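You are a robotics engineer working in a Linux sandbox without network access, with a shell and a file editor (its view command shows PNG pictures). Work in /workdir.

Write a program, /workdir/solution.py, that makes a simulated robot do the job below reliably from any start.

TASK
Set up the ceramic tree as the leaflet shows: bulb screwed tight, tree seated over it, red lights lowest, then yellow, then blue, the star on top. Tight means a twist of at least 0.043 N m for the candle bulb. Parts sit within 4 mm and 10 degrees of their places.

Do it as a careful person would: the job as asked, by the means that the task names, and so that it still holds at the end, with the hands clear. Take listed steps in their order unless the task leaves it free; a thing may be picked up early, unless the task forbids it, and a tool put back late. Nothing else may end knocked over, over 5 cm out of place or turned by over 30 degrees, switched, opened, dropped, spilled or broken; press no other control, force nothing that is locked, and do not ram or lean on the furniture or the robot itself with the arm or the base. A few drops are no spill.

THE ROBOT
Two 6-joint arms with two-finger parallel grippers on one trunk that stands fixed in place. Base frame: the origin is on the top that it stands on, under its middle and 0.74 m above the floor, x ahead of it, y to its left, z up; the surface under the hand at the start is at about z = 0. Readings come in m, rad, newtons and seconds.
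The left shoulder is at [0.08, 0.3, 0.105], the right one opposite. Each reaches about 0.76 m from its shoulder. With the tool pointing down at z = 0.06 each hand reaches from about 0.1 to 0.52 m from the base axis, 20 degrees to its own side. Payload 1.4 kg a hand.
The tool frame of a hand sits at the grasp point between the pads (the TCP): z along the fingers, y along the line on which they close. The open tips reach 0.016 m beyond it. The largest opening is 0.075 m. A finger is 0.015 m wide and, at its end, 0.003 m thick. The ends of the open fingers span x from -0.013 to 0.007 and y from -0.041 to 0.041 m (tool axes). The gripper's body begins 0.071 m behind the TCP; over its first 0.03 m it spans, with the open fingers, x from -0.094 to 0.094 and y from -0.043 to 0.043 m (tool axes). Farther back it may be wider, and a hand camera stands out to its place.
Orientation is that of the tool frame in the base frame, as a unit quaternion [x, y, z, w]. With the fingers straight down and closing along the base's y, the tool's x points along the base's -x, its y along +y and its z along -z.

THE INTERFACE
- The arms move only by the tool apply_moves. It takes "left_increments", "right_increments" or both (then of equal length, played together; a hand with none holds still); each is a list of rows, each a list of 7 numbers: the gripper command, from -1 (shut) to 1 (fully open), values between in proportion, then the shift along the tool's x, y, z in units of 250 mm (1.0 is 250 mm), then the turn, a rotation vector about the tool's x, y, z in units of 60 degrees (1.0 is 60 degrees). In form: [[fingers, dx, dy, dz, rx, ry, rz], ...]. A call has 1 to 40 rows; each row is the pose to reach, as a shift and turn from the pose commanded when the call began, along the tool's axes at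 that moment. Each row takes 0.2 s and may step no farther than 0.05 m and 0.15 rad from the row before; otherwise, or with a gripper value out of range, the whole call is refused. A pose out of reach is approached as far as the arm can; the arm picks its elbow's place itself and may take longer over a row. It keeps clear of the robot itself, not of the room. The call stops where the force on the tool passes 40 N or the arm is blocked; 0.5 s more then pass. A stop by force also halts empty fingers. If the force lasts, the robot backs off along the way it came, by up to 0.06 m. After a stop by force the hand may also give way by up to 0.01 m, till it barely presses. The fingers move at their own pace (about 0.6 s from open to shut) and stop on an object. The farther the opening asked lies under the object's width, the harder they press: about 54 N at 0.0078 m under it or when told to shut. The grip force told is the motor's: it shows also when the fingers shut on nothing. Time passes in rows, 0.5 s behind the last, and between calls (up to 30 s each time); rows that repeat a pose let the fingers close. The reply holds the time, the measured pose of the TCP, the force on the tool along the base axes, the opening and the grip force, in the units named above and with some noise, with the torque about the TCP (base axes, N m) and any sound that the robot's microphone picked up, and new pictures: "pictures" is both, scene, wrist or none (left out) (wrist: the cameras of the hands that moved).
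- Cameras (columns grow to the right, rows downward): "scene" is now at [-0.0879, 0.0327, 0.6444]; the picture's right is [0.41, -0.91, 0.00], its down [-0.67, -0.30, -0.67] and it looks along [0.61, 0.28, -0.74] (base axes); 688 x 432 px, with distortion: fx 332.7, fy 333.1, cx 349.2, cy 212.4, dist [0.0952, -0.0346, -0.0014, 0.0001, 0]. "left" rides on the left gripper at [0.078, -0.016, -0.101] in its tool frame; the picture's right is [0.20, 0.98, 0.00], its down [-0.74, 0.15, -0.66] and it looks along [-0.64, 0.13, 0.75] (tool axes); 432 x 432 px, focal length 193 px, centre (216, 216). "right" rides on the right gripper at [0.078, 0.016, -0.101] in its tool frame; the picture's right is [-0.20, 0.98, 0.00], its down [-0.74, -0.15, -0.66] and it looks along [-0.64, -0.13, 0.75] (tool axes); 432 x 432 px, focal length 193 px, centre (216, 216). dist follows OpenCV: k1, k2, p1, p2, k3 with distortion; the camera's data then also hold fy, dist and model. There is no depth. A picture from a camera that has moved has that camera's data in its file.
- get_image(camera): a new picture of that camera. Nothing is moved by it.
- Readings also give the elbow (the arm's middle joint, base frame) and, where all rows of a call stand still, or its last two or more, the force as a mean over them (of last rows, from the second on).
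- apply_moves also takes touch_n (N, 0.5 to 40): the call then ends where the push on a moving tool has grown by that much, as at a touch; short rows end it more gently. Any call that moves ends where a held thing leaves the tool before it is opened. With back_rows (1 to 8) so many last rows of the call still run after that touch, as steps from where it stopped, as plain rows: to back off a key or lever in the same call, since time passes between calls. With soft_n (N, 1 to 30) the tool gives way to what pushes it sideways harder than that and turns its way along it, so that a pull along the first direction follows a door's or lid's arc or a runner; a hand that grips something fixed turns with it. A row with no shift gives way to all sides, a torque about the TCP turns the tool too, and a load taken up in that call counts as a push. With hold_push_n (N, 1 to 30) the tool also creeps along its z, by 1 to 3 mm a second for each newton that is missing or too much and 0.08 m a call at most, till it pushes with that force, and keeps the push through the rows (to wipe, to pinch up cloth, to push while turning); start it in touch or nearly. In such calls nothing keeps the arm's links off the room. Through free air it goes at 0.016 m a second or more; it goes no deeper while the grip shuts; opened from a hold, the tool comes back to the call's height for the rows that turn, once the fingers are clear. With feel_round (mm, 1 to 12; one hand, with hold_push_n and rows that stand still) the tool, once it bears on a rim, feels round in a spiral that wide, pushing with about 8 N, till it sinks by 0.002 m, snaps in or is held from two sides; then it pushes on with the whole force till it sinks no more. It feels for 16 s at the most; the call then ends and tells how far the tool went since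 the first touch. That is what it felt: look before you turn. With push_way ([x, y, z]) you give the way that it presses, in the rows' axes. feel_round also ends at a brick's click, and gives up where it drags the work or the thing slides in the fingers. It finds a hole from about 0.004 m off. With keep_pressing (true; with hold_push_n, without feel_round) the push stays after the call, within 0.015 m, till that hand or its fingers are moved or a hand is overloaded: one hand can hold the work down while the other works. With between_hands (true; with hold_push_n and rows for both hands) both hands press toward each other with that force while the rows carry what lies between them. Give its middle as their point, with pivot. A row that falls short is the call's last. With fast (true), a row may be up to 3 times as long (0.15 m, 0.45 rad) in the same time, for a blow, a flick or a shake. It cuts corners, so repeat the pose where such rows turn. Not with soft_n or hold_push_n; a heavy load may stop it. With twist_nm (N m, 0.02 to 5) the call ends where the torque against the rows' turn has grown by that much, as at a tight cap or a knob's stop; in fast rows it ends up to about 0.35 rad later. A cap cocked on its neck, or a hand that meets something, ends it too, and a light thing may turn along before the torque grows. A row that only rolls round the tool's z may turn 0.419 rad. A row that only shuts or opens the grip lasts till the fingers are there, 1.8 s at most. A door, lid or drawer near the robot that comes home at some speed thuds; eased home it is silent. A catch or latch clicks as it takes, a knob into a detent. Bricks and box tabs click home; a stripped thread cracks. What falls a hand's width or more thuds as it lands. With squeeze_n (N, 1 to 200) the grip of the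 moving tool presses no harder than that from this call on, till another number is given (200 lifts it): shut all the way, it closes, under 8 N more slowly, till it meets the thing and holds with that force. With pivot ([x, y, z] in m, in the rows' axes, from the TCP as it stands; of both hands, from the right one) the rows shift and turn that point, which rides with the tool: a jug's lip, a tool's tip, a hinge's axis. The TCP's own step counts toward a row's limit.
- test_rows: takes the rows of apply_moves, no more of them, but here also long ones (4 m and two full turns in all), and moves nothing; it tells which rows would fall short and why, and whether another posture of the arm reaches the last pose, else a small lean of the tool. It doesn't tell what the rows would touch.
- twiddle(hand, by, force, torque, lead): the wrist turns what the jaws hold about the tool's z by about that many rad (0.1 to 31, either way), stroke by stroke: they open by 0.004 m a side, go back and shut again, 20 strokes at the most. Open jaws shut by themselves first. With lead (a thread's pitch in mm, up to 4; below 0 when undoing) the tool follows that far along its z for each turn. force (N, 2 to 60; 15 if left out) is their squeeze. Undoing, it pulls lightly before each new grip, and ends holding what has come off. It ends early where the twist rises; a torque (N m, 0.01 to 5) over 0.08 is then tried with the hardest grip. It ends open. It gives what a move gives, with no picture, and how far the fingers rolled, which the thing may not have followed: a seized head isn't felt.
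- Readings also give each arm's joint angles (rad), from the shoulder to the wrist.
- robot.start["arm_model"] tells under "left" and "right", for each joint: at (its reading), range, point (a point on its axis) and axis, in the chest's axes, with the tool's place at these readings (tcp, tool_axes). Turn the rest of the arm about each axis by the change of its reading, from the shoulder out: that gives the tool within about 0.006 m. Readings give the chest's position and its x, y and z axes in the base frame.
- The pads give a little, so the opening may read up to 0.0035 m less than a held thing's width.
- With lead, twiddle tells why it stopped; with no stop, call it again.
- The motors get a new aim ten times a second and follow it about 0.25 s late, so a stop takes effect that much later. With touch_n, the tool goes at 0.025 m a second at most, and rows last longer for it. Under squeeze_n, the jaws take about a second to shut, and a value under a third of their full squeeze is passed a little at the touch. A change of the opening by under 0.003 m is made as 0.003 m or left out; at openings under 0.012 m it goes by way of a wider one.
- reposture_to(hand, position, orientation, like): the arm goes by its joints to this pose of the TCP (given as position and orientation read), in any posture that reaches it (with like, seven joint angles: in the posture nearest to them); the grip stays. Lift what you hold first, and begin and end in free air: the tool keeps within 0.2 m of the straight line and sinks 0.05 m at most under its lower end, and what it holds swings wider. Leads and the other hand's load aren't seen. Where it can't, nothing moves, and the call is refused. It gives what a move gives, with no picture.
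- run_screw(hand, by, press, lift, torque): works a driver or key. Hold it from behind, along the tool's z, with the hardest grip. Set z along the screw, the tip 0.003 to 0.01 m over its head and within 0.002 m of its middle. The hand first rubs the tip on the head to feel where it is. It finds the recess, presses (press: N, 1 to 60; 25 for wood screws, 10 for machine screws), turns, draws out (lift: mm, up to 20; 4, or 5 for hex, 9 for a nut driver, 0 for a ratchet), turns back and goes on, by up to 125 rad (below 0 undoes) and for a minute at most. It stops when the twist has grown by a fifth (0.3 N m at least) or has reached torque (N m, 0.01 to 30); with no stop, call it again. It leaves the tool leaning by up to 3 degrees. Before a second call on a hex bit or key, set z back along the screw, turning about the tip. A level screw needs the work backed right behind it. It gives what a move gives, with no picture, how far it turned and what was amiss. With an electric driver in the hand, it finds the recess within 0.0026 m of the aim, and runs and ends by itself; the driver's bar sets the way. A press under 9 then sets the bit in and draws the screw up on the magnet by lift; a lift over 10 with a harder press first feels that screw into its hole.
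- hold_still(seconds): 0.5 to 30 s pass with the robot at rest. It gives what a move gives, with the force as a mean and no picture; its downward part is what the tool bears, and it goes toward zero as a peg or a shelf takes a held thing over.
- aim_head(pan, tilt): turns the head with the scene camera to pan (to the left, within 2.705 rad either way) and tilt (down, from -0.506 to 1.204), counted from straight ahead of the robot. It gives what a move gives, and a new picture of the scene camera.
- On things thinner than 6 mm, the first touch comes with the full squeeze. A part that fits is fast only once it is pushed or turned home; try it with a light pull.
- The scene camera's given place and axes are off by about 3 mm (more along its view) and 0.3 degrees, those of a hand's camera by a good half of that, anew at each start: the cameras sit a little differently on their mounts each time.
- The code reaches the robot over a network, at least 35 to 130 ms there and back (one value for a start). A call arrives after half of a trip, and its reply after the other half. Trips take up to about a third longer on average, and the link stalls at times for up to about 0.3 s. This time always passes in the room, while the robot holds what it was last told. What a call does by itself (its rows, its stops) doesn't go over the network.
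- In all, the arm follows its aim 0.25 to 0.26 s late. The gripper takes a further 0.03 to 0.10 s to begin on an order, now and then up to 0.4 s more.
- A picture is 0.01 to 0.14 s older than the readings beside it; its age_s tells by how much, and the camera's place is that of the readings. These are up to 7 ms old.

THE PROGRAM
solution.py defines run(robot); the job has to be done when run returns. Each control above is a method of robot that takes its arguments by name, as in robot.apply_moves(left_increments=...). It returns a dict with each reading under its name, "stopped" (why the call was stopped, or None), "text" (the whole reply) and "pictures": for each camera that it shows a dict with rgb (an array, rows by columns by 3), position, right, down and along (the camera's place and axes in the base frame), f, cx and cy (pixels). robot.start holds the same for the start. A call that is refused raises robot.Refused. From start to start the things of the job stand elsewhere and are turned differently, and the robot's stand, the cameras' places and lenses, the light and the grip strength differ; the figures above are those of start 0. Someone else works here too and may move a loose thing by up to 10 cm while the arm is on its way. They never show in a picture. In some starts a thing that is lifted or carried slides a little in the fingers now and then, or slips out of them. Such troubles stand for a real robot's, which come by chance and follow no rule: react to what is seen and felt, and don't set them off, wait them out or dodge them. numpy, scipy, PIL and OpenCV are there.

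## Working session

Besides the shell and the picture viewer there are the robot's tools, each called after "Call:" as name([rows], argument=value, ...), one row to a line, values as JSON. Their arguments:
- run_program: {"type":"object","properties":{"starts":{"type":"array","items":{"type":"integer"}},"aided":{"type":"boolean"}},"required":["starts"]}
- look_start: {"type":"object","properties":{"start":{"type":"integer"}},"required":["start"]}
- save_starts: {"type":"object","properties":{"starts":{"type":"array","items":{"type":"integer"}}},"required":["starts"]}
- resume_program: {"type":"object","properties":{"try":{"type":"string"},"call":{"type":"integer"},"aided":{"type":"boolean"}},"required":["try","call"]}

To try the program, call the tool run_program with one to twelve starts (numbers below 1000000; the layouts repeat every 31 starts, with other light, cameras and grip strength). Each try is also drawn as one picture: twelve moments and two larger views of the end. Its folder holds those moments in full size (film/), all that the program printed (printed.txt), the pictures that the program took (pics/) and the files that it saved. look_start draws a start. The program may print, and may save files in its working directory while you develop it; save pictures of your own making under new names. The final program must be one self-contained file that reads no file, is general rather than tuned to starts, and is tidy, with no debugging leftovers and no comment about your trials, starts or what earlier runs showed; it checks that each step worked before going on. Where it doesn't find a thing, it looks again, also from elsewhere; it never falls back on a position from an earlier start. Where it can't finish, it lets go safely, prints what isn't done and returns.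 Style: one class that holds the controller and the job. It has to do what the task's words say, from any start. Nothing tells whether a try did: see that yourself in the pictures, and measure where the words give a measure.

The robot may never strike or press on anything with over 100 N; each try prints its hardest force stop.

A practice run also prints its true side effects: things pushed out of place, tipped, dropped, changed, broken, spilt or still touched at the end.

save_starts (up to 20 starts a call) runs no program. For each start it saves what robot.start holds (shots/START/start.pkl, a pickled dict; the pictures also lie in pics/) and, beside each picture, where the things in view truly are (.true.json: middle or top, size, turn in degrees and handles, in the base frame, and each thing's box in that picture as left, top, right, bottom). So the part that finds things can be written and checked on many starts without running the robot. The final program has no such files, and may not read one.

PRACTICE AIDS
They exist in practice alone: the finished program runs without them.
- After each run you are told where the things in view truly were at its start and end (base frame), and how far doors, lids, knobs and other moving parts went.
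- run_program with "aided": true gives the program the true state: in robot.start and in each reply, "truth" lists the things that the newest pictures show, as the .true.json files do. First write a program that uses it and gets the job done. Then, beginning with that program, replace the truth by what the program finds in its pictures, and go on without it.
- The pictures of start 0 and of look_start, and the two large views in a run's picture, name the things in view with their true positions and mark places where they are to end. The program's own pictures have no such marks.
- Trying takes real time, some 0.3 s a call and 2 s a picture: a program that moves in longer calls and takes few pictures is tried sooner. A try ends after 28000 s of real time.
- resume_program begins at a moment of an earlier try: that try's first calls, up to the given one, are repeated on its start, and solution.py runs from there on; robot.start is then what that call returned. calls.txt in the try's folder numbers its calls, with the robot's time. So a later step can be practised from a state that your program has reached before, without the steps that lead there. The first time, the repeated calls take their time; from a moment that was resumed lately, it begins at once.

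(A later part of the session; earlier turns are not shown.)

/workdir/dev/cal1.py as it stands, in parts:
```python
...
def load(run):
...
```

```bash
cd /workdir; cat src/a_geom.py src/b_mesh.py src/d_vision.py
```

```text
"""Sets up the ceramic tree: bulb, tree, red, yellow and blue lights, star.

The left arm does all the work. The things are found by fitting meshes to the edges in the
pictures; a Kalman filter turns these fits into the places of the things and into the errors of
the arm's own readings. Lengths are in metres, except for the shapes, which are in millimetres.
"""
import itertools
import math
from types import SimpleNamespace

import cv2
import numpy as np
from scipy.spatial.transform import Rotation

MM = 0.001
DEG = math.pi / 180
UP = np.array([0.0, 0.0, 1.0])


# ---------------------------------------------------------------- poses

def unit(v):
    return np.asarray(v, float) / np.linalg.norm(v)


def rot(v):
    return cv2.Rodrigues(np.array(v, float).reshape(3, 1))[0]


def rotvec(R):
    return Rotation.from_matrix(R).as_rotvec()


def rx(a):
    c, s = math.cos(a), math.sin(a)
    return np.array([[1, 0, 0], [0, c, -s], [0, s, c]])


def ry(a):
    c, s = math.cos(a), math.sin(a)
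    return np.array([[c, 0, s], [0, 1, 0], [-s, 0, c]])


def rz(a):
    c, s = math.cos(a), math.sin(a)
    return np.array([[c, -s, 0], [s, c, 0], [0, 0, 1]])


def pose(R=np.eye(3), p=(0, 0, 0)):
    T = np.eye(4)
    T[:3, :3], T[:3, 3] = R, p
    return T


def inv(T):
    return pose(T[:3, :3].T, -T[:3, :3].T @ T[:3, 3])


def apply(T, points):
    return np.asarray(points, float) @ T[:3, :3].T + T[:3, 3]


def shifted(T, shift):
    return pose(T[:3, :3], T[:3, 3] + shift)


def twist(v):
    """The pose given by a shift v[:3] and a turn v[3:]."""
    return pose(rot(v[3:]), v[:3])


def between(A, B):
    """The shift and turn, in the axes of A, that lead from A to B."""
    D = inv(A) @ B
    return np.r_[D[:3, 3], rotvec(D[:3, :3])]


def wrap(a, period=2 * math.pi):
    return (a + period / 2) % period - period / 2


def heading(a):
    return np.array([math.cos(a), math.sin(a), 0.0])


def bearing(v):
    return math.atan2(v[1], v[0])


def yaw_of(T):
    return bearing(T[:3, 0])


def tilt_of(T):
    return math.acos(np.clip(T[2, 2], -1, 1))


def level_distance(a, b):
    return math.hypot(a[0] - b[0], a[1] - b[1])


def spread(*sigmas):
    """Covariance of a pose from three shifts in mm and three turns in degrees."""
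    return np.diag((np.array(sigmas) * np.repeat([MM, DEG], 3)) ** 2)


# ---------------------------------------------------------------- the left arm

ARM_BASE = np.array([0.06, 0.3, 0.105])
LINKS = np.array([[0.02, 0, 0], [0, 0, 0.264], [0.245, 0, 0.06], [0.074, 0, 0]])
WRIST_TO_TCP = np.array([0.044, 0, 0.1663])
LEVEL_TOOL = ry(math.pi / 2)
JOINT_RANGE = np.array([[-2.583, 3.019], [-1.536, 2.059], [0.3, 3.054],
                        [-1.536, 1.536], [0.035, 3.107], [-2.059, 2.059]])


def aim(point, azimuth, pitch):
    """Tool pose with level jaws that points along the azimuth and down by the pitch."""
    return pose(rz(azimuth) @ ry(pitch) @ LEVEL_TOOL, point)


def link_frames(q):
    """Frames of the six links, each at its joint, and of the tool."""
    frames = [pose(rz(-q[0]), ARM_BASE)]
    turns = ry(q[1]), ry(q[2] - math.pi / 2), ry(q[3]), rz(q[4] - math.pi / 2)
    for R, link in zip(turns, LINKS):
        frames.append(frames[-1] @ pose(R, link))
    frames.append(frames[-1] @ pose(rx(-q[5]) @ LEVEL_TOOL))
    return frames + [frames[-1] @ pose(p=WRIST_TO_TCP)]


def forward(q):
    return link_frames(q)[-1]


def solve(T, margin=0.0):
    """Joint angles for a tool pose; None if it is out of reach or within margin of a limit."""
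    wrist = T[:3, 3] - T[:3, :3] @ WRIST_TO_TCP - ARM_BASE
    yaw = bearing(wrist)
    R = rz(-yaw) @ T[:3, :3]
    side = math.asin(min(1, max(-1, R[1, 2])))
    pitch = math.atan2(-R[2, 2], R[0, 2])
    roll = rz(-side) @ ry(-pitch) @ R @ LEVEL_TOOL.T
    out = math.hypot(*wrist[:2]) - LINKS[0, 0] - LINKS[3, 0] * math.cos(pitch)
    high = wrist[2] + LINKS[3, 0] * math.sin(pitch)
    upper, fore = LINKS[1, 2], math.hypot(LINKS[2, 0], LINKS[2, 2])
    cosine = (out ** 2 + high ** 2 - upper ** 2 - fore ** 2) / (2 * upper * fore)
    if abs(cosine) >= 1:
        return None
    bend = math.acos(cosine)
    shoulder = math.atan2(out, high) - math.atan2(fore * math.sin(bend), upper + fore * cosine)
    elbow = bend + math.atan2(LINKS[2, 2], LINKS[2, 0])
    q = np.array([-yaw, shoulder, elbow, pitch - shoulder - elbow + math.pi / 2,
                  side + math.pi / 2, -math.atan2(roll[2, 1], roll[1, 1])])
    return q if joint_room(q) >= margin else None


def joint_room(q):
    return min((q - JOINT_RANGE[:, 0]).min(), (JOINT_RANGE[:, 1] - q).min())


# ---------------------------------------------------------------- shapes

OTHER, GREEN, WHITE, DARK, RED, YELLOW, BLUE, ORANGE, WOOD, BRASS = range(10)


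def loft(rings, colour, creases=False):
    """Mesh through rings of points that run anticlockwise, from the bottom up."""
    rings = np.asarray(rings, float)
    n, m = rings.shape[:2]
    a = np.arange((n - 1) * m).reshape(n - 1, m)
    b = np.roll(a, -1, 1)
    lower, upper = a, a + a.size
    faces = np.vstack([np.dstack([a, b, b + m]), np.dstack([a, b + m, a + m])]).reshape(-1, 3)
    edges = np.vstack([np.dstack([a, a + m, upper, np.roll(lower, 1, 1)]),
                       np.dstack([a[1:], b[1:], lower[1:], upper[:-1]])]).reshape(-1, 4)
    points = rings.reshape(-1, 3) * MM
    corner = points[faces]
    normal = np.cross(corner[:, 1] - corner[:, 0], corner[:, 2] - corner[:, 0])
    normal /= np.linalg.norm(normal, axis=1, keepdims=True) + 1e-30
    sharp = (normal[edges[:, 2]] * normal[edges[:, 3]]).sum(1) < 0.5
    return SimpleNamespace(points=points, faces=faces, edges=edges, crease=sharp & creases,
                           colour=np.tile(np.broadcast_to(colour, a.shape).ravel(), 2))


def lathe(profile, colour, sides=16):
    """Mesh of revolution from (radius, height) pairs."""
    a = np.arange(sides) * 2 * math.pi / sides
    grow = 2 / (1 + math.cos(math.pi / sides))
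    return loft([np.c_[max(r, 0.01) * grow * np.c_[np.cos(a), np.sin(a)], np.full(sides, z)]
                 for r, z in profile], np.reshape(colour, (-1, 1)))


def box_ring(x0, x1, y0, y1, z):
    return [[x0, y0, z], [x1, y0, z], [x1, y1, z], [x0, y1, z]]


def block(x0, x1, y0, y1, z0, z1, colour, creases=False):
    x, y = (x0 + x1) / 2, (y0 + y1) / 2
    middle, side = (x, x + 0.01, y, y + 0.01), (x0, x1, y0, y1)
    return loft([box_ring(*middle, z0), box_ring(*side, z0), box_ring(*side, z1),
                 box_ring(*middle, z1)], colour, creases)


def placed(mesh, T):
    return SimpleNamespace(**{**vars(mesh), 'points': apply(T, mesh.points)})


def joined(meshes):
    first_point = np.cumsum([0] + [len(m.points) for m in meshes])
    first_face = np.cumsum([0] + [len(m.faces) for m in meshes])
    return SimpleNamespace(
        points=np.vstack([m.points for m in meshes]),
        faces=np.vstack([m.faces + p for m, p in zip(meshes, first_point)]),
        edges=np.vstack([m.edges + [p, p, f, f]
                         for m, p, f in zip(meshes, first_point, first_face)]),
        crease=np.concatenate([m.crease for m in meshes]),
        colour=np.concatenate([m.colour for m in meshes]))


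# ---------------------------------------------------------------- pictures

def step(x, width):
    return 0.5 + 0.5 * np.tanh(x / width)


def make_view(picture):
    """A picture without distortion, and how well each pixel suits each colour."""
    rgb, f = np.asarray(picture['rgb'], np.float32), picture['f']
    centre = np.array([picture['cx'], picture['cy']]) - 0.5
    if picture.get('dist') is not None:
        lens = np.array([[f, 0, centre[0]], [0, picture['fy'], centre[1]], [0, 0, 1]])
        pinhole = np.array([[f, 0, centre[0]], [0, f, centre[1]], [0, 0, 1]])
        maps = cv2.initUndistortRectifyMap(lens, np.array(picture['dist'], float), None, pinhole,
                                           rgb.shape[1::-1], cv2.CV_32FC1)
        rgb = np.maximum(cv2.remap(rgb, *maps, cv2.INTER_CUBIC), 0)
    log = np.log(rgb + 8)
    reddish, bluish, light = log[..., 0] - log[..., 1], log[..., 2] - log[..., 1], log.mean(2)
    suits = np.zeros(rgb.shape[:2] + (10,), np.float32)
    suits[..., GREEN] = step(-0.02 - reddish, 0.12) * step(0.02 - bluish, 0.08)
    suits[..., WHITE] = step(log[..., 2] - 4.5, 0.5) * step(0.24 - reddish, 0.12) \
        * step(reddish + 0.18, 0.15) * step(bluish + 0.36, 0.12)
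    suits[..., DARK] = step(4.4 - light, 0.5) * step(0.36 - reddish, 0.12) \
        * step(reddish + 0.1, 0.1)
    suits[..., RED] = step(reddish + 0.5 * bluish - 0.52, 0.18)
    suits[..., YELLOW] = step(-0.65 - bluish, 0.3) * step(0.4 - reddish, 0.12)
    suits[..., BLUE] = step(bluish - 0.5 * reddish - 0.25, 0.25) * step(bluish, 0.1)
    suits[..., ORANGE] = step(-0.62 - bluish, 0.25) * step(reddish - 0.4, 0.12)
    suits[..., WOOD] = step(0.13 - reddish - 0.42 * bluish, 0.08) * step(-0.2 - bluish, 0.06) \
        * step(reddish - 0.08, 0.06)
    suits[..., BRASS] = step(-0.6 - bluish, 0.25) * step(0.6 - reddish, 0.12)
    axes = np.array([picture['right'], picture['down'], picture['along']]).T
    return SimpleNamespace(rgb=rgb, suits=suits, f=f, centre=centre,
                           told=pose(Rotation.from_matrix(axes).as_matrix(), picture['position']))


def project(view, points):
    return points[..., :2] / np.maximum(points[..., 2:], 1e-4) * view.f + view.centre


def sample(image, uv):
    uv = uv.astype(np.float32)
    return cv2.remap(image, uv[..., 0], uv[..., 1], cv2.INTER_CUBIC,
                     borderMode=cv2.BORDER_REPLICATE)


def facing(points, faces):
    a, b, c = points[faces[:, 0]], points[faces[:, 1]], points[faces[:, 2]]
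    normal = np.cross(b - a, c - a)
    return normal, (normal * a).sum(1)


def render(view, mesh):
    """Depth and colour of each pixel for a mesh given in the camera's frame."""
    height, width = view.rgb.shape[:2]
    normal, offset = facing(mesh.points, mesh.faces)
    drawn = np.flatnonzero((offset < -1e-14) & (mesh.points[mesh.faces, 2].max(1) > 0.01))
    corner = mesh.points[mesh.faces[drawn]]
    rows = project(view, corner)[..., 1]
    behind = corner[..., 2].min(1) < 1e-3
    top = np.where(behind, 0, np.ceil(rows.min(1)).clip(0, height)).astype(int)
    bottom = np.where(behind, height, np.ceil(rows.max(1)).clip(0, height)).astype(int)
    face, row = runs(top, bottom)
    y = (row - view.centre[1]) / view.f
    wall = np.cross(np.roll(corner, -1, 1), corner)[face]
    slope = np.where(np.abs(wall[..., 0]) < 1e-15, 1e-15, wall[..., 0])
    cut = -(wall[..., 1] * y[:, None] + wall[..., 2]) / slope * view.f + view.centre[0]
    left = np.ceil(np.where(slope > 0, cut, 0).max(1).clip(0, width)).astype(int)
    right = np.ceil(np.where(slope < 0, cut, width).min(1).clip(0, width)).astype(int)
    span, column = runs(left, right)
    face = drawn[face[span]]
    x = (column - view.centre[0]) / view.f
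    depth = offset[face] / (normal[face, 0] * x + normal[face, 1] * y[span] + normal[face, 2])
    nearest = np.full(height * width, 16 * 10 ** 6)
    np.minimum.at(nearest, row[span] * width + column,
                  (depth.clip(0, 9) * 1e5).astype(int) * 16 + mesh.colour[face])
    nearest = nearest.reshape(height, width)
    return (nearest // 16 * 1e-5).astype(np.float32), nearest % 16


def runs(first, last):
    """For ranges first[i]..last[i]: the index i and the value of each of their members."""
    count = np.maximum(last - first, 0)
    index = np.repeat(np.arange(len(count)), count)
    return index, np.arange(count.sum()) - (np.cumsum(count) - count - first)[index]


def outline(view, mesh, T, cover):
    """Points on the visible edges of a mesh at pose T, with the colours on both sides.

    cover holds the depth of whatever else stands in the picture.
    """
    mesh = placed(mesh, T)
    depth, colour = render(view, mesh)
    front = facing(mesh.points, mesh.faces)[1] < 0
    a, b, one, two = mesh.edges.T
    drawn = (front[one] != front[two]) | (front[one] & (mesh.crease
                                                        | (mesh.colour[one] != mesh.colour[two])))
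    edge = np.flatnonzero(drawn)
    start, way = mesh.points[a[edge]], mesh.points[b[edge]] - mesh.points[a[edge]]
    middle = start + way / 2
    length = np.linalg.norm(np.cross(way, middle), axis=1) / (middle ** 2).sum(1) * view.f
    total = np.r_[0, np.cumsum(length)]
    along = np.arange(0.5, total[-1], 1.5)
    index = np.searchsorted(total, along) - 1
    part = (along - total[index]) / length[index]
    points = start[index] + way[index] * part[:, None]
    uv = project(view, points)
    tangent = project(view, points + way[index] * 1e-3) - uv
    normal = tangent[:, ::-1] * [1, -1] / (np.linalg.norm(tangent, axis=1, keepdims=True) + 1e-12)
    size = np.array(depth.shape[::-1])

    def at(image, offset):
        column, row = np.rint(uv + offset * normal).clip(0, size - 1).astype(int).T
        return image[row, column]

    before, after = at(colour, -1.2), at(colour, 1.2)
    seen = ((uv > 3) & (uv < size - 4)).all(1) & (points[:, 2] > 0.02)
    seen &= np.maximum(at(depth, -1.2), at(depth, 1.2)) > points[:, 2] - 0.001
    seen &= (before != after) | mesh.crease[edge[index]]
    if cover is not None:
        seen &= at(cover, 0) > points[:, 2]
    return SimpleNamespace(points=apply(inv(T), points[seen]), uv=uv[seen], normal=normal[seen],
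                           before=before[seen], after=after[seen],
                           edge=edge[index][seen], part=part[seen])


def find_edges(view, line, reach):
    """For each outline point: the edge in the picture along its normal, and the trust in it."""
    offsets = np.arange(-2 * reach - 5, 2 * reach + 6) / 2
    uv = line.uv[:, None] + offsets[:, None] * line.normal[:, None]
    rgb = sample(view.rgb, uv)
    contrast = np.linalg.norm(rgb[:, 5:-3] - rgb[:, 3:-5], axis=2)
    size = np.array(view.rgb.shape[1::-1])
    column, row = np.moveaxis(np.rint(uv).clip(0, size - 1).astype(int), 2, 0)
    suits = view.suits[row, column, line.before[:, None]] \
        - view.suits[row, column, line.after[:, None]]
    change = np.maximum(suits[:, :-8], suits[:, 2:-6]) - np.minimum(suits[:, 8:], suits[:, 6:-2])
    change = np.where((line.before == line.after)[:, None], 0.35, change.clip(0, 0.5)) * 2
    inner, offsets = contrast[:, 1:-1], offsets[5:-5]
    peak = (inner >= contrast[:, :-2]) & (inner > contrast[:, 2:])
    trust = peak * change[:, 1:-1] * np.minimum(inner / 12, 1)
    best = np.argmax(trust * np.sqrt(inner) * np.exp(-0.5 * (offsets / reach) ** 2), 1)
    each = np.arange(len(best))
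    left, middle, right = (contrast[each, best + i] for i in range(3))
    fine = (0.25 * (right - left) / np.maximum(2 * middle - left - right, 1e-6)).clip(-0.3, 0.3)
    return line.uv + (offsets[best] + fine)[:, None] * line.normal, trust[each, best]


def edge_slopes(view, T, points, normal):
    """How far outline points move along their normals with a shift and turn of the thing."""
    seen = apply(T, points)
    pull = np.c_[normal, -(normal * seen[:, :2]).sum(1) / seen[:, 2]] * view.f / seen[:, 2:]
    pull = pull @ T[:3, :3]
    return np.c_[pull, np.cross(points, pull)]


def fit(view, mesh, expected, doubt, cover=None, start=None, reaches=(6, 3, 2)):
    """Fits a mesh to the picture's edges, from its expected pose in the camera's frame.

    Gives the pose, its covariance, the number of outline points and the share of them that was
    found; None if the mesh is out of sight.
    """
    prior = np.linalg.inv(doubt)
    T = expected if start is None else start
    for reach in reaches:
        line = outline(view, mesh, T, cover)
        if len(line.uv) < 15:
            return None
        found, trust = find_edges(view, line, reach)
        for scale in np.geomspace(reach, max(reach / 5, 0.5), 5):
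            miss = ((found - project(view, apply(T, line.points))) * line.normal).sum(1)
            weight = trust / (1 + (miss / scale) ** 2) / max(1, len(miss) / 150) / 0.5 ** 2
            slopes = edge_slopes(view, T, line.points, line.normal)
            information = slopes.T @ (slopes * weight[:, None]) + prior
            pull = slopes.T @ (weight * miss) + prior @ between(T, expected)
            T = T @ twist(np.linalg.solve(information, pull))
    share = np.mean(np.minimum(2 * trust, 1) * np.exp(-0.5 * (miss / 0.8) ** 2))
    return SimpleNamespace(pose=T, doubt=np.linalg.inv(information), count=len(miss), share=share)
```

```bash
cd /workdir; cat dev/shape.py dev/base.py dev/ex2.py dev/ex4.py dev/lm.py
```

```text
import sys,pickle,json,os
for f in ('a_geom','b_mesh','d_vision'): exec(open(f'/workdir/src/{f}.py').read())
np.set_printoptions(precision=2,suppress=True,linewidth=170)
def tree_mesh(P):
    ms=[]
    for k in range(4):
        R,z,Rt,ph,amp,w,h,lift=P['tier%d'%k]
        fr=np.array([-0.5,-w/200,0,w/200]); a=((np.arange(16)[:,None]+fr)*22.5+ph).ravel()*DEG
        dip=np.tile(1-np.cos(fr*np.pi),16)
        H=44 if k<3 else P['neck'][1]-z
        ring=lambda r,zz:np.c_[(r*(1-amp/100*dip))[:,None]*np.c_[np.cos(a),np.sin(a)],zz+0*a]
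        col=np.full((3,64),GREEN); col[1]=np.tile([GREEN,WHITE,WHITE,GREEN],16)
        ms.append(loft([ring(R*0.5,z+3),ring(R,z+lift*dip),ring(R-P['in'][k],z+h+lift*dip),ring(Rt,z+H)],col))
    r,z,top=P['neck']
    ms.append(lathe([(r,z-2),(r,top-0.7),(r-0.7,top),(0,top)],GREEN,24))
    r,h,rb,hb=P['cup']; cup=lathe([(0,-hb),(rb,-hb),(r,-h),(r,-0.7),(r-0.7,0),(0,0)],GREEN)
    for k in range(3):
        R,z,ph=P['cup%d'%k]
        for j in range(4): ms.append(placed(cup,pose(p=(heading((ph+90*j)*DEG)*R+UP*z)*MM)))
    return joined(ms)
TREE={'tier0':[68,0,47,0,7,38,6,3],'tier1':[54.5,42,33.5,0,7,38,6,3],'tier2':[41,84,20,0,7,38,6,3],'tier3':[27,126,11,0,7,38,5,3],'in':[2,2,2,2],'neck':[11,156,187],'cup':[7.7,11,3,16],'cup0':[75,24,45],'cup1':[61.5,66,0],'cup2':[48,108,45]}
def finger_mesh(P,w):
    ms=[]
    for s in (1,-1):
        rings=[]
        for z,x0,x1,t in np.reshape(P['f'],(-1,4)):
            y=sorted([s*(w*500+P['gap'][0]),s*(w*500+P['gap'][0]+t)]); rings.append(box_ring(x0,x1,*y,z))
        c=np.mean(rings[-1],0); rings.append(c+(np.array(rings[-1])-c)*0.01)
        ms.append(loft(rings,DARK))
    return joined(ms)
FING={'f':[-50,-22,10,25, -8,-10,3,7, 10,-4,0,3],'gap':[0]}
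def hand_cover(view,X,w,P=FING):
    m=joined([finger_mesh(P,w),block(-90,8,w*500,w*500+28,-80,-48,DARK),block(-90,8,-w*500-28,-w*500,-80,-48,DARK),block(-90,-15,-55,55,-170,-62,DARK)])
    d=render(view,placed(m,inv(X)))[0]
    return cv2.erode(d,np.ones((9,9)))
def draw(view,mesh,T,cover,sc=3,box=None,reach=2):
    l=outline(view,mesh,T,cover); f,t=find_edges(view,l,reach)
    if box is None:
        lo=np.maximum(l.uv.min(0).astype(int)-10,0); hi=l.uv.max(0).astype(int)+10
    else: lo,hi=np.array(box[:2]),np.array(box[2:])
    im=cv2.resize((255*(view.rgb[lo[1]:hi[1],lo[0]:hi[0],::-1].clip(0,255)/255)**0.8).astype(np.uint8),None,fx=sc,fy=sc,interpolation=cv2.INTER_CUBIC)
    ok=(t>0.3)&(np.linalg.norm(f-l.uv,axis=1)<0.8)
    for p,o in zip(l.uv,ok):
        x,y=((p-lo+0.5)*sc-0.5).astype(int)
        if x>=0 and y>=0: im[y:y+2,x:x+2]=(255,255,0) if o else (255,0,255)
    return im
def mont(ims,cols,size=None,out='/workdir/my/m.jpg'):
    if size: ims=[cv2.resize(i,None,fx=size/max(i.shape),fy=size/max(i.shape),interpolation=cv2.INTER_AREA) for i in ims]
    h=max(i.shape[0] for i in ims); w=max(i.shape[1] for i in ims); rows=-(-len(ims)//cols)
    g=np.zeros((rows*h,cols*w,3),np.uint8)
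    for k,i in enumerate(ims): g[k//cols*h:k//cols*h+i.shape[0],k%cols*w:k%cols*w+i.shape[1]]=i
    cv2.imwrite(out,g,[cv2.IMWRITE_JPEG_QUALITY,92])
def adjust(P,build,obs,reaches,sig=3.0,fixed=(),ret=False):
    """obs: dicts with view,T,T0,doubt,cover,arg; fits shape numbers and poses together"""
    keys=[(k,i) for k in P for i in range(len(P[k])) if k not in fixed and (k,i) not in fixed]
    P={k:[float(x) for x in v] for k,v in P.items()}
    for reach in reaches:
        cache={}
        def get(arg):
            if arg not in cache:
                m=build(P,*arg); D=[]
                for k,i in keys:
                    P[k][i]+=0.01; D.append((build(P,*arg).points-m.points)/0.01); P[k][i]-=0.01
                cache[arg]=m,np.array(D).reshape(len(keys),-1,3) if keys else np.zeros((0,len(m.points),3))
            return cache[arg]
        H=np.eye(len(keys))/sig**2; g=np.zeros(len(keys)); back=[]; sh=[]; allm=[]
        for o in obs:
            m,D=get(o.get('arg',())); v=o['view']; T=o['T']
            l=outline(v,m,T,o['cover'])
            if len(l.uv)<15: continue
            f,t=find_edges(v,l,reach); miss=((f-l.uv)*l.normal).sum(1)
            w=t/(1+(miss/max(reach/3,0.5))**2)
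            A=edge_slopes(v,T,l.points,l.normal); e=m.edges[l.edge]
            B=np.einsum('kni,ni->nk',D[:,e[:,0]]*(1-l.part)[:,None]+D[:,e[:,1]]*l.part[:,None],A[:,:3])
            pr=np.linalg.inv(o['doubt']); AA=np.linalg.inv(A.T@(A*w[:,None])+pr); AB=A.T@(B*w[:,None]); Ag=A.T@(w*miss)+pr@between(T,o['T0'])
            H+=B.T@(B*w[:,None])-AB.T@AA@AB; g+=B.T@(w*miss)-AB.T@AA@Ag; back.append((o,AA,AB,Ag))
            o['share']=np.mean(np.minimum(2*t,1)*np.exp(-0.5*(miss/0.8)**2)); sh.append(o['share']); allm.append(miss[t>0.3])
        d=np.linalg.solve(H,g) if keys else g
        for (k,i),x in zip(keys,d): P[k][i]+=x
        for o,AA,AB,Ag in back: o['T']=o['T']@twist(AA@(Ag-AB@d))
    print('share %.3f min %.2f med miss %.3f'%(np.mean(sh),np.min(sh),np.median(np.abs(np.concatenate(allm)))))
    return {k:[round(float(x),2) for x in v] for k,v in P.items()}
def tool_pose(r): return pose(Rotation.from_quat(r['left_orientation']).as_matrix(), r['left_position'])
def joints(r): return np.array(r['left_joint angles'])[[0,1,3,4,5,6]]
def log(run): return pickle.load(open(f'/workdir/runs/{run}/log.pkl','rb'))
XB=np.array([10.0,1.9,-6.2,19.7,-8.9,1.1])/1000; XO=np.array([-3.8,0.2,8.4,33.8,-23.5,-7.4])/1000; XM=np.array([-2.5,1.9,0.5,-1.0,2.9,7.3])/1000
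def true8(r,view): q=joints(r); return twist(XB)@forward(q+XO)@twist(XM)@inv(forward(q))@view.told
import numpy as np, cv2, math, pickle
from scipy.spatial.transform import Rotation as Rot

def unit(v):
    v = np.asarray(v, float); return v / np.linalg.norm(v)
def rot(v):
    return cv2.Rodrigues(np.asarray(v, float).reshape(3, 1))[0]
def rotvec(R):
    return Rot.from_matrix(R).as_rotvec()
def pose(R=np.eye(3), p=(0, 0, 0)):
    T = np.eye(4); T[:3, :3] = R; T[:3, 3] = p; return T
def inv(T):
    return pose(T[:3, :3].T, -T[:3, :3].T @ T[:3, 3])
def apply(T, p):
    return np.asarray(p, float) @ T[:3, :3].T + T[:3, 3]
def wrap(a):
    return (a + np.pi) % (2 * np.pi) - np.pi
def ortho(R):
    u, _, vt = np.linalg.svd(R); return u @ vt
def rx(a): c,s=math.cos(a),math.sin(a); return np.array([[1,0,0],[0,c,-s],[0,s,c]])
def ry(a): c,s=math.cos(a),math.sin(a); return np.array([[c,0,s],[0,1,0],[-s,0,c]])
def rz(a): c,s=math.cos(a),math.sin(a); return np.array([[c,-s,0],[s,c,0],[0,0,1]])
def cam_pose(p):
    return pose(ortho(np.array([p['right'], p['down'], p['along']]).T), p['position'])
def tool_pose(r, side='left'):
    return pose(Rot.from_quat(r[side + '_orientation']).as_matrix(), r[side + '_position'])
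def joints(r): return np.array(r['left_joint angles'])[[0,1,3,4,5,6]]
BASE=np.array([0.06,0.3,0.105]); R0=ry(np.pi/2)
LIM=np.array([[-2.58309, 3.01942], [-1.53589, 2.05949], [0.03491, 3.05433], [-1.53589, 1.53589], [0.03491, 3.10669], [-2.05949, 2.05949]])
L1=0.264; L2=math.hypot(0.245,0.06); B2=math.atan2(0.06,0.245)
def fk(q, pts=False):
    R=rz(-q[0]); p=[BASE+R@[0.02,0,0]]
    R=R@ry(q[1]); p.append(p[-1]+R@[0,0,L1])
    R=R@ry(q[2]-np.pi/2); p.append(p[-1]+R@[0.245,0,0.06])
    R=R@ry(q[3]); p.append(p[-1]+R@[0.074,0,0])
    R=R@rz(q[4]-np.pi/2)@rx(-q[5])@R0
    T=pose(R,p[-1]+R@[0.044,0,0.1663])
    return (T,np.array(p)) if pts else T
def ik(T, margin=0.02):
    R=T[:3,:3]; W=T[:3,3]-R@[0.044,0,0.1663]-BASE
    yaw=math.atan2(W[1],W[0]); R=rz(-yaw)@R
    a=math.asin(np.clip(R[1,2],-1,1)); ph=math.atan2(-R[2,2],R[0,2])
    M=rz(-a)@ry(-ph)@R@R0.T
    r=math.hypot(W[0],W[1])-0.02-0.074*math.cos(ph); z=W[2]+0.074*math.sin(ph)
    d=math.hypot(r,z); c=(d*d-L1*L1-L2*L2)/(2*L1*L2)
    if abs(c)>=1: return None
    e=math.acos(c)
    q2=math.atan2(r,z)-math.atan2(L2*math.sin(e),L1+L2*c)
    q3=e+B2
    q=np.array([-yaw,q2,q3,ph-q2-q3+np.pi/2,a+np.pi/2,-math.atan2(M[2,1],M[1,1])])
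    if (q<LIM[:,0]+margin).any() or (q>LIM[:,1]-margin).any(): return None
    return q
CAM=pose(ortho(np.array([[0.2031,-0.7389,-0.6428],[0.9792,0.153,0.1335],[0,-0.6562,0.7544]])),[0.0777,-0.016,-0.1009])
def look_poses(eye,at):
    z=unit(np.subtract(at,eye)); x0=unit(np.cross([0,0,1.],z)) if abs(z[2])<0.999 else np.array([0,1.,0])
    out=[]
    for a in np.radians(np.arange(-180,180,5)):
        x=rot(z*a)@x0
        T=pose(np.c_[x,np.cross(z,x),z],eye)@inv(CAM)
        q=ik(T,0.08)
        if q is not None and q[2]>0.5: out.append((abs(a),T,q))
    return sorted(out,key=lambda t:t[0])
class Bot:
    def __init__(s,robot):
        s.robot=robot; s.r=robot.start; s.g=1.0; s.log=[]
    def call(s,name,**k):
        s.r=getattr(s.robot,name)(**k); s.log.append((name,k,s.r)); return s.r
    def T(s): return tool_pose(s.r)
    def rows(s,Ts,ref=None):
        A=inv(s.T() if ref is None else ref); out=[]
        for T in Ts:
            D=A@T; out.append([s.g,*(D[:3,3]/0.25),*(rotvec(D[:3,:3])/(np.pi/3))])
        return [[float(v) for v in r] for r in out]
    def play(s,Ts,**k):
        ref=s.T()
        for i in range(0,len(Ts),40):
            last=i+40>=len(Ts)
            kk=dict(k)
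            if not last: kk.pop('pictures',None)
            s.call('apply_moves',left_increments=s.rows(Ts[i:i+40],ref),**kk)
            ref=Ts[min(i+39,len(Ts)-1)]
            if s.r['stopped']: print('STOP',s.r['stopped']); break
        return s.r
    def line(s,T,step=0.03,turn=0.1,**k):
        A=s.T(); v=rotvec(A[:3,:3].T@T[:3,:3]); d=T[:3,3]-A[:3,3]
        n=max(1,int(np.ceil(max(np.linalg.norm(d)/step,np.linalg.norm(v)/turn))))
        return s.play([pose(A[:3,:3]@rot(v*i/n),A[:3,3]+d*i/n) for i in range(1,n+1)],**k)
    def goq(s,q,**k):
        q0=ik(s.T(),-0.1); n=2
        while True:
            Ts=[fk(q0+(q-q0)*i/n) for i in range(n+1)]
            if all(np.linalg.norm(a[:3,3]-b[:3,3])<0.04 and np.linalg.norm(rotvec(a[:3,:3].T@b[:3,:3]))<0.13 for a,b in zip(Ts,Ts[1:])): break
            n+=2
        return s.play(Ts[1:],**k)
    def save(s): pickle.dump([('start',{},s.robot.start)]+s.log,open('log.pkl','wb'))
class Bot2(Bot):
    def absolute(s,q):
        T=fk(q); s.call('reposture_to',hand='left',position=T[:3,3].tolist(),orientation=Rot.from_matrix(T[:3,:3]).as_quat().tolist(),like=np.insert(q,2,0).tolist()); s.qc=np.array(q); s.r['qc']=s.qc
    def cq(s,q,n=None,hold=0,**k):
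        q0=s.qc; q=np.array(q,float)
        if n is None:
            n=1
            while True:
                Ts=[fk(q0+(q-q0)*i/n) for i in range(n+1)]
                if all(np.linalg.norm(a[:3,3]-b[:3,3])<0.035 and np.linalg.norm(rotvec(a[:3,:3].T@b[:3,:3]))<0.12 for a,b in zip(Ts,Ts[1:])): break
                n+=1
        if n>36:
            s.cq((q0+q)/2); return s.cq(q,hold=hold,**k)
        Ts=[fk(q0+(q-q0)*min(1,i/n)) for i in range(1,n+1+hold)]
        s.call('apply_moves',left_increments=s.rows(Ts,fk(q0)),**k); s.qc=q; s.r['qc']=q
        if s.r['stopped']: print('STOP',s.r['stopped'])
        return s.r
XB=np.array([10.0,1.9,-6.2,19.7,-8.9,1.1])/1000; XO=np.array([-3.8,0.2,8.4,33.8,-23.5,-7.4])/1000; XM=np.array([-2.5,1.9,0.5,-1.0,2.9,7.3])/1000
def true_fk(q): return pose(rot(XB[3:]),XB[:3])@fk(q+XO)@pose(rot(XM[3:]),XM[:3])
def true_ik(T):
    q=ik(inv(pose(rot(XB[3:]),XB[:3]))@T@inv(pose(rot(XM[3:]),XM[:3])),-0.05)
    return q-XO
def aim(p,az,pitch): return pose(rz(np.radians(az))@ry(np.radians(pitch))@R0,p)
class Bot3(Bot2):
    def to(s,T,**k): return s.cq(true_ik(T),**k)
    def lin(s,T,step=0.01,**k):
        A=true_fk(s.qc); v=rotvec(A[:3,:3].T@T[:3,:3]); d=T[:3,3]-A[:3,3]
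        n=min(38,max(1,int(np.ceil(max(np.linalg.norm(d)/step,np.linalg.norm(v)/0.06)))))
        qs=[true_ik(pose(A[:3,:3]@rot(v*i/n),A[:3,3]+d*i/n)) for i in range(1,n+1)]
        s.call('apply_moves',left_increments=s.rows([fk(q) for q in qs+qs[-1:]*2],fk(s.qc)),**k); s.qc=qs[-1]; s.r['qc']=s.qc
        if s.r['stopped']: print('STOP',s.r['stopped']); s.qc=joints(s.r)
    def grip(s,w,**k):
        s.g=w/0.0375-1; s.cq(s.qc,n=1,hold=3,**k)
    def say(s,tag,name=None,near=None):
        T=true_fk(joints(s.r)); t=[t for t in s.r.get('truth',[]) if t['name']==name]
        t=min(t,key=lambda t:np.linalg.norm(t['centre']-T[:3,3])) if t else None
        print(len(s.log),tag,T[:3,3].round(4),s.r['left_contact_force'],s.r['left_torque'],s.r['left_grip_width'],s.r['left_finger_force'],t and (t['centre'],t['yaw'],t['tilt']),[l for l in s.r['text'].split('\n') if not l.startswith(('left','right','chest','head','time'))])
import sys,cv2,pickle,numpy as np
# lm.py run cols scale crop idx[s] ...   (hand pictures turned upright)
run,cols,sc=sys.argv[1],int(sys.argv[2]),float(sys.argv[3]); x0,y0,x1,y1=map(int,sys.argv[4].split(','))
L=pickle.load(open(run+'/log.pkl','rb')); ims=[]
for a in sys.argv[5:]:
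    cam='scene' if a.endswith('s') else 'left'
    im=L[int(a.rstrip('s'))][2]['pictures'][cam]['rgb']
    if im.ndim==1: im=cv2.imdecode(im,1)
    im=im[y0:y1,x0:x1,::-1]
    if cam=='left': im=im[::-1,::-1]
    im=cv2.resize(im,None,fx=sc,fy=sc,interpolation=cv2.INTER_CUBIC if sc>1 else cv2.INTER_AREA)
    im=(255*(im/255)**0.8).astype(np.uint8)
    cv2.putText(im,a,(3,14),0,0.5,(0,255,255),1); ims.append(im)
h=max(i.shape[0] for i in ims); w=max(i.shape[1] for i in ims); rows=-(-len(ims)//cols)
g=np.zeros((rows*h,cols*w,3),np.uint8)
for k,i in enumerate(ims): g[k//cols*h:k//cols*h+i.shape[0],k%cols*w:k%cols*w+i.shape[1]]=i
cv2.imwrite('my/m.jpg',g,[cv2.IMWRITE_JPEG_QUALITY,92])
```

View /workdir/start0/pics/000_scene.png

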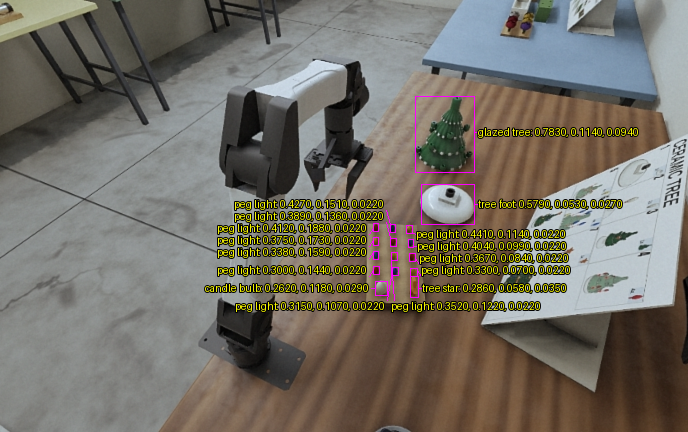

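```bash
cd /workdir; python -c "
import pickle
for run in ['004_start8','006_start8','006_start11','007_start8','008_start8','009_start8','010_start8']:
    L=pickle.load(open(f'runs/{run}/log.pkl','rb'))
    print(run,len(L),' '.join(str(i)+''.join(k[0] for k in (r.get('pictures') or {})) for i,(n,k,r) in enumerate(L) if r.get('pictures')))
r=L[0][2]
print(r.keys()); print(r['truth']); print({k:v for k,v in r['pictures']['scene'].items() if k!='rgb'})
"; cat dev/cal3.py dev/cal2.py
```

```text
004_start8 13 0srl 1s 3sl 4sl 5sl 6sl 7sl 8sl 9sl 10sl 11sl 12sl
006_start8 50 0srl 1s 3l 4l 5l 6l 7l 8l 9l 10l 11l 12l 13l 14l 15l 16l 17l 18l 19l 20l 21l 22l 23l 25l 26l 27l 28l 29l 30l 31l 32l 33l 34l 35l 36l 37l 38l 39l 40l 41l 42l 43l 45l 46l 47l 49l
006_start11 52 0srl 1s 3l 4l 5l 6l 7l 8l 9l 10l 11l 12l 13l 14l 15l 16l 17l 18l 19l 20l 21l 22l 24l 25l 26l 27l 28l 29l 30l 31l 32l 33l 34l 35l 36l 37l 38l 39l 40l 42l 44l 46l 48l 49l 50l 51l
007_start8 41 0srl 1s 3l 4l 5l 6l 7l 8l 9l 10l 12l 13l 14l 15l 16l 17l 18l 19l 21l 22l 23l 24l 25l 26l 27l 28l 31l 32l 33l 34l 35l 36l 37l 38l 40sl
008_start8 107 0srl 1s 7l 10l 12l 13l 14l 16l 17l 18l 19l 20l 21l 22l 23l 25l 27l 28l 29l 30l 32l 34l 35l 36l 37l 39l 41l 42l 43l 44l 46l 48l 49l 50l 51l 53l 55l 56l 57l 58l 60l 62l 63l 64l 65l 67l 69l 70l 71l 72l 74l 76l 77l 78l 79l 81l 83l 84l 85l 86l 88l 90l 91l 92l 93l 95l 97l 98l 99l 100l 102l 104l 106sl
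009_start8 33 0sl 3l 4l 5l 6l 7l 8l 9l 12l 14l 15l 16l 17l 18l 19sl 20sl 21sl 22sl 23sl 24sl 25sl 26sl 27sl 28sl 29sl 30sl 31sl 32sl
010_start8 57 0sl 2l 3l 4l 5l 6l 7l 8l 9l 10l 11l 12l 13l 14l 15l 16l 17l 18l 19l 21l 22l 23sl 24sl 25sl 27sl 29l 30l 31l 32l 33l 34l 35l 36l 37l 38l 39l 40l 41l 42l 43l 44l 45l 46l 48l 49l 50sl 51sl 52sl 54sl 56sl
dict_keys(['stopped', 'text', 'time', 'left_position', 'left_orientation', 'left_contact_force', 'left_mean force', 'left_torque', 'left_grip_width', 'left_finger_force', 'left_joint angles', 'left_elbow', 'right_position', 'right_orientation', 'right_contact_force', 'right_mean force', 'right_torque', 'right_grip_width', 'right_finger_force', 'right_joint angles', 'right_elbow', "left joints allow a turn about the tool's z of", 'chest position', 'chest axes', 'head pan, tilt', 'truth', 'pictures', 'arm_model'])
[{'name': 'tree foot', 'centre': [0.519, 0.159, 0.027], 'size': [0.136, 0.136, 0.054], 'yaw': -169.0, 'tilt': 0, 'foot_top_z': [0.0, 0.054]}, {'name': 'glazed tree', 'centre': [0.519, 0.159, 0.122], 'size': [0.139, 0.139, 0.187], 'yaw': -169.0, 'tilt': 0, 'foot_top_z': [0.028, 0.215]}, {'name': 'peg light', 'centre': [0.419, 0.097, 0.022], 'size': [0.012, 0.012, 0.034], 'yaw': -180.0, 'tilt': 0, 'foot_top_z': [0.006, 0.039]}, {'name': 'peg light', 'centre': [0.379, 0.057, 0.022], 'size': [0.012, 0.012, 0.034], 'yaw': -180.0, 'tilt': 0, 'foot_top_z': [0.006, 0.039]}, {'name': 'peg light', 'centre': [0.339, 0.016, 0.022], 'size': [0.012, 0.012, 0.034], 'yaw': -180.0, 'tilt': 0, 'foot_top_z': [0.006, 0.039]}, {'name': 'peg light', 'centre': [0.299, 0.096, 0.022], 'size': [0.012, 0.012, 0.034], 'yaw': -180.0, 'tilt': 0, 'foot_top_z': [0.006, 0.039]}, {'name': 'peg light', 'centre': [0.419, 0.017, 0.022], 'size': [0.012, 0.012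, 0.034], 'yaw': -180.0, 'tilt': 0, 'foot_top_z': [0.006, 0.039]}, {'name': 'peg light', 'centre': [0.379, 0.097, 0.022], 'size': [0.012, 0.012, 0.034], 'yaw': -180.0, 'tilt': 0, 'foot_top_z': [0.006, 0.039]}, {'name': 'peg light', 'centre': [0.339, 0.056, 0.022], 'size': [0.012, 0.012, 0.034], 'yaw': -180.0, 'tilt': 0, 'foot_top_z': [0.006, 0.039]}, {'name': 'peg light', 'centre': [0.299, 0.016, 0.022], 'size': [0.012, 0.012, 0.034], 'yaw': -180.0, 'tilt': 0, 'foot_top_z': [0.006, 0.039]}, {'name': 'peg light', 'centre': [0.419, 0.057, 0.022], 'size': [0.012, 0.012, 0.034], 'yaw': -180.0, 'tilt': 0, 'foot_top_z': [0.006, 0.039]}, {'name': 'peg light', 'centre': [0.379, 0.017, 0.022], 'size': [0.012, 0.012, 0.034], 'yaw': -180.0, 'tilt': 0, 'foot_top_z': [0.006, 0.039]}, {'name': 'peg light', 'centre': [0.339, 0.096, 0.022], 'size': [0.012, 0.012, 0.034], 'yaw': -180.0, 'tilt': 0, 'foot_top_z': [0.006, 0.039]}, {'name': 'peg light', 'centre': [0.299, 0.056, 0.022], 'size': [0.012, 0.012, 0.034], 'yaw': -180.0, 'tilt': 0, 'foot_top_z': [0.006, 0.039]}, {'name': 'tree star', 'centre': [0.254, 0.021, 0.035], 'size': [0.042, 0.012, 0.058], 'yaw': -180.0, 'tilt': 0, 'foot_top_z': [0.006, 0.064]}, {'name': 'tree leaflet', 'centre': [0.516, -0.256, 0.133], 'size': [0.42, 0.193, 0.265], 'yaw': 174.0, 'tilt': 0, 'foot_top_z': [0.0, 0.265]}]
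{'position': array([-0.0797,  0.008 ,  0.647 ]), 'right': array([ 0.0985, -0.9951,  0.    ]), 'down': array([-0.7127, -0.0706, -0.6979]), 'along': array([ 0.6945,  0.0688, -0.7162]), 'f': 318.6, 'cx': 349.2, 'cy': 212.4, 'fy': 319.0, 'dist': array([ 0.0952, -0.0346, -0.0014,  0.0001,  0.    ]), 'model': 'radial', 'age_s': 0.028}
import sys; sys.path.insert(0,'dev')
from cal2 import *
def calib(run):
    L,out=load(run)
    X=inv(tool_pose(L[0][2]))@cam_pose(L[0][2]['pictures']['left'])
    def model(x,C):
        q=ik(C@inv(X),-1)
        return pose(rot(x[3:6]),x[:3])@fk(q+x[6:12])@pose(rot(x[15:18]),x[12:15])@X
    s=least_squares(lambda x:np.concatenate([(proj(model(x,o['C']),o['P'])-o['x']).ravel() for o in out]+[x*20]),np.zeros(18),loss='soft_l1',f_scale=0.5)
    V=[]
    for i,(n,k,r) in enumerate(L):
        if i==0 or 'left' not in r.get('pictures',{}): continue
        p=r['pictures']['left']; V.append(dict(i=i,rgb=p['rgb'],C=model(s.x,cam_pose(p)),r=r,truth={t['name']:t for t in L[1][2]['truth']},run=run))
        for o in out:
            if o['i']==i: V[-1]['Cb']=o['Ct']
    return V
if __name__=='__main__':
    V=calib('runs/006_start8')+calib('runs/006_start11'); pickle.dump(V,open('my/V.pkl','wb'))
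import sys; sys.path.insert(0,'dev')
from cal1 import *
def frames(q):
    R=rz(-q[0]); ax=[np.array([0,0,-1.])]; p=[BASE,BASE+R@[0.02,0,0]]; y=R[:,1]
    R=R@ry(q[1]); p.append(p[-1]+R@[0,0,L1])
    R=R@ry(q[2]-np.pi/2); p.append(p[-1]+R@[0.245,0,0.06])
    R=R@ry(q[3]); p.append(p[-1]+R@[0.074,0,0]); z=R[:,2]
    R=R@rz(q[4]-np.pi/2)@rx(-q[5])@R0; p.append(p[-1])
    return np.array(ax+[y,y,y,z,-R[:,2]]),np.array(p),R
def grav(q):
    ax,p,R=frames(q)
    ms=[(1,1.2,(p[1]+p[2])/2),(2,0.9,(p[2]+p[3])/2),(3,0.45,(p[3]+p[4])/2),(4,0.35,p[4]+R[:,2]*0.02),(5,0.6,p[4]+R@[0.01,0,0.08])]
    return np.array([sum(ax[j]@np.cross(c-p[j],[0,0,-9.81*m]) for k,m,c in ms if k>=j) for j in range(6)])
if __name__=='__main__':
  for run in sys.argv[1:]:
    L,out=load(run)
    for o in out:
        o['T']=o['C']@inv(inv(tool_pose(L[0][2]))@cam_pose(L[0][2]['pictures']['left'])); o['q']=ik(o['T'],-1); o['g']=grav(o['q']); o['X']=inv(o['T'])@o['C']
        o['dir']=np.sign(o['q']-joints(L[o['i']-1][2]))
    def model(v,o):
        dq=v['off']+v['k']*o['g']*[0,.1,.2,.5,1,10]+v['b']*np.tanh(o['g']/0.05)+v['d']*o['dir']+v['s']*(o['q']-[0.6,0,1.8,0.9,1.57,0])
        T=fk(o['q']+dq)
        g=T[2,:3]
        return pose(rot(v['base'][3:]),v['base'][:3])@T@pose(rot(v['m'][3:]+v['sag'][0]*np.cross(g,[0,0,1])),v['m'][:3]+v['sag'][1]*g*[1,1,0])@o['X']
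    for names in (['m'],['off'],['m','off'],['m','off','k'],['m','off','b'],['m','off','d'],['m','off','s'],['m','off','sag'],['m','off','base'],['m','off','k','b'],['m','off','k','b','d'],['m','off','k','b','d','s','base']):
        def un(x):
            v={n:np.zeros(6) for n in ('m','off','k','b','d','s','sag','base')}
            for i,n in enumerate(names): v[n]=x[6*i:6*i+6]
            return v
        f=lambda x:np.concatenate([(proj(model(un(x),o),o['P'])-o['x']).ravel() for o in out]+[x*20])
        s=least_squares(f,np.zeros(6*len(names)),loss='soft_l1',f_scale=0.5)
        print(names,'%.1f med %.2f'%(s.cost,np.median(np.abs(s.fun))))
        if len(names) in (2,5):
            for n in names: print('   ',n,un(s.x)[n]*1000)
```

```bash
cd /workdir; python dev/lm.py runs/010_start8 4 1 0,0,432,432 2 4 6 8 10 12 14 16 18 30 35 40
```

```text
(no output)
```

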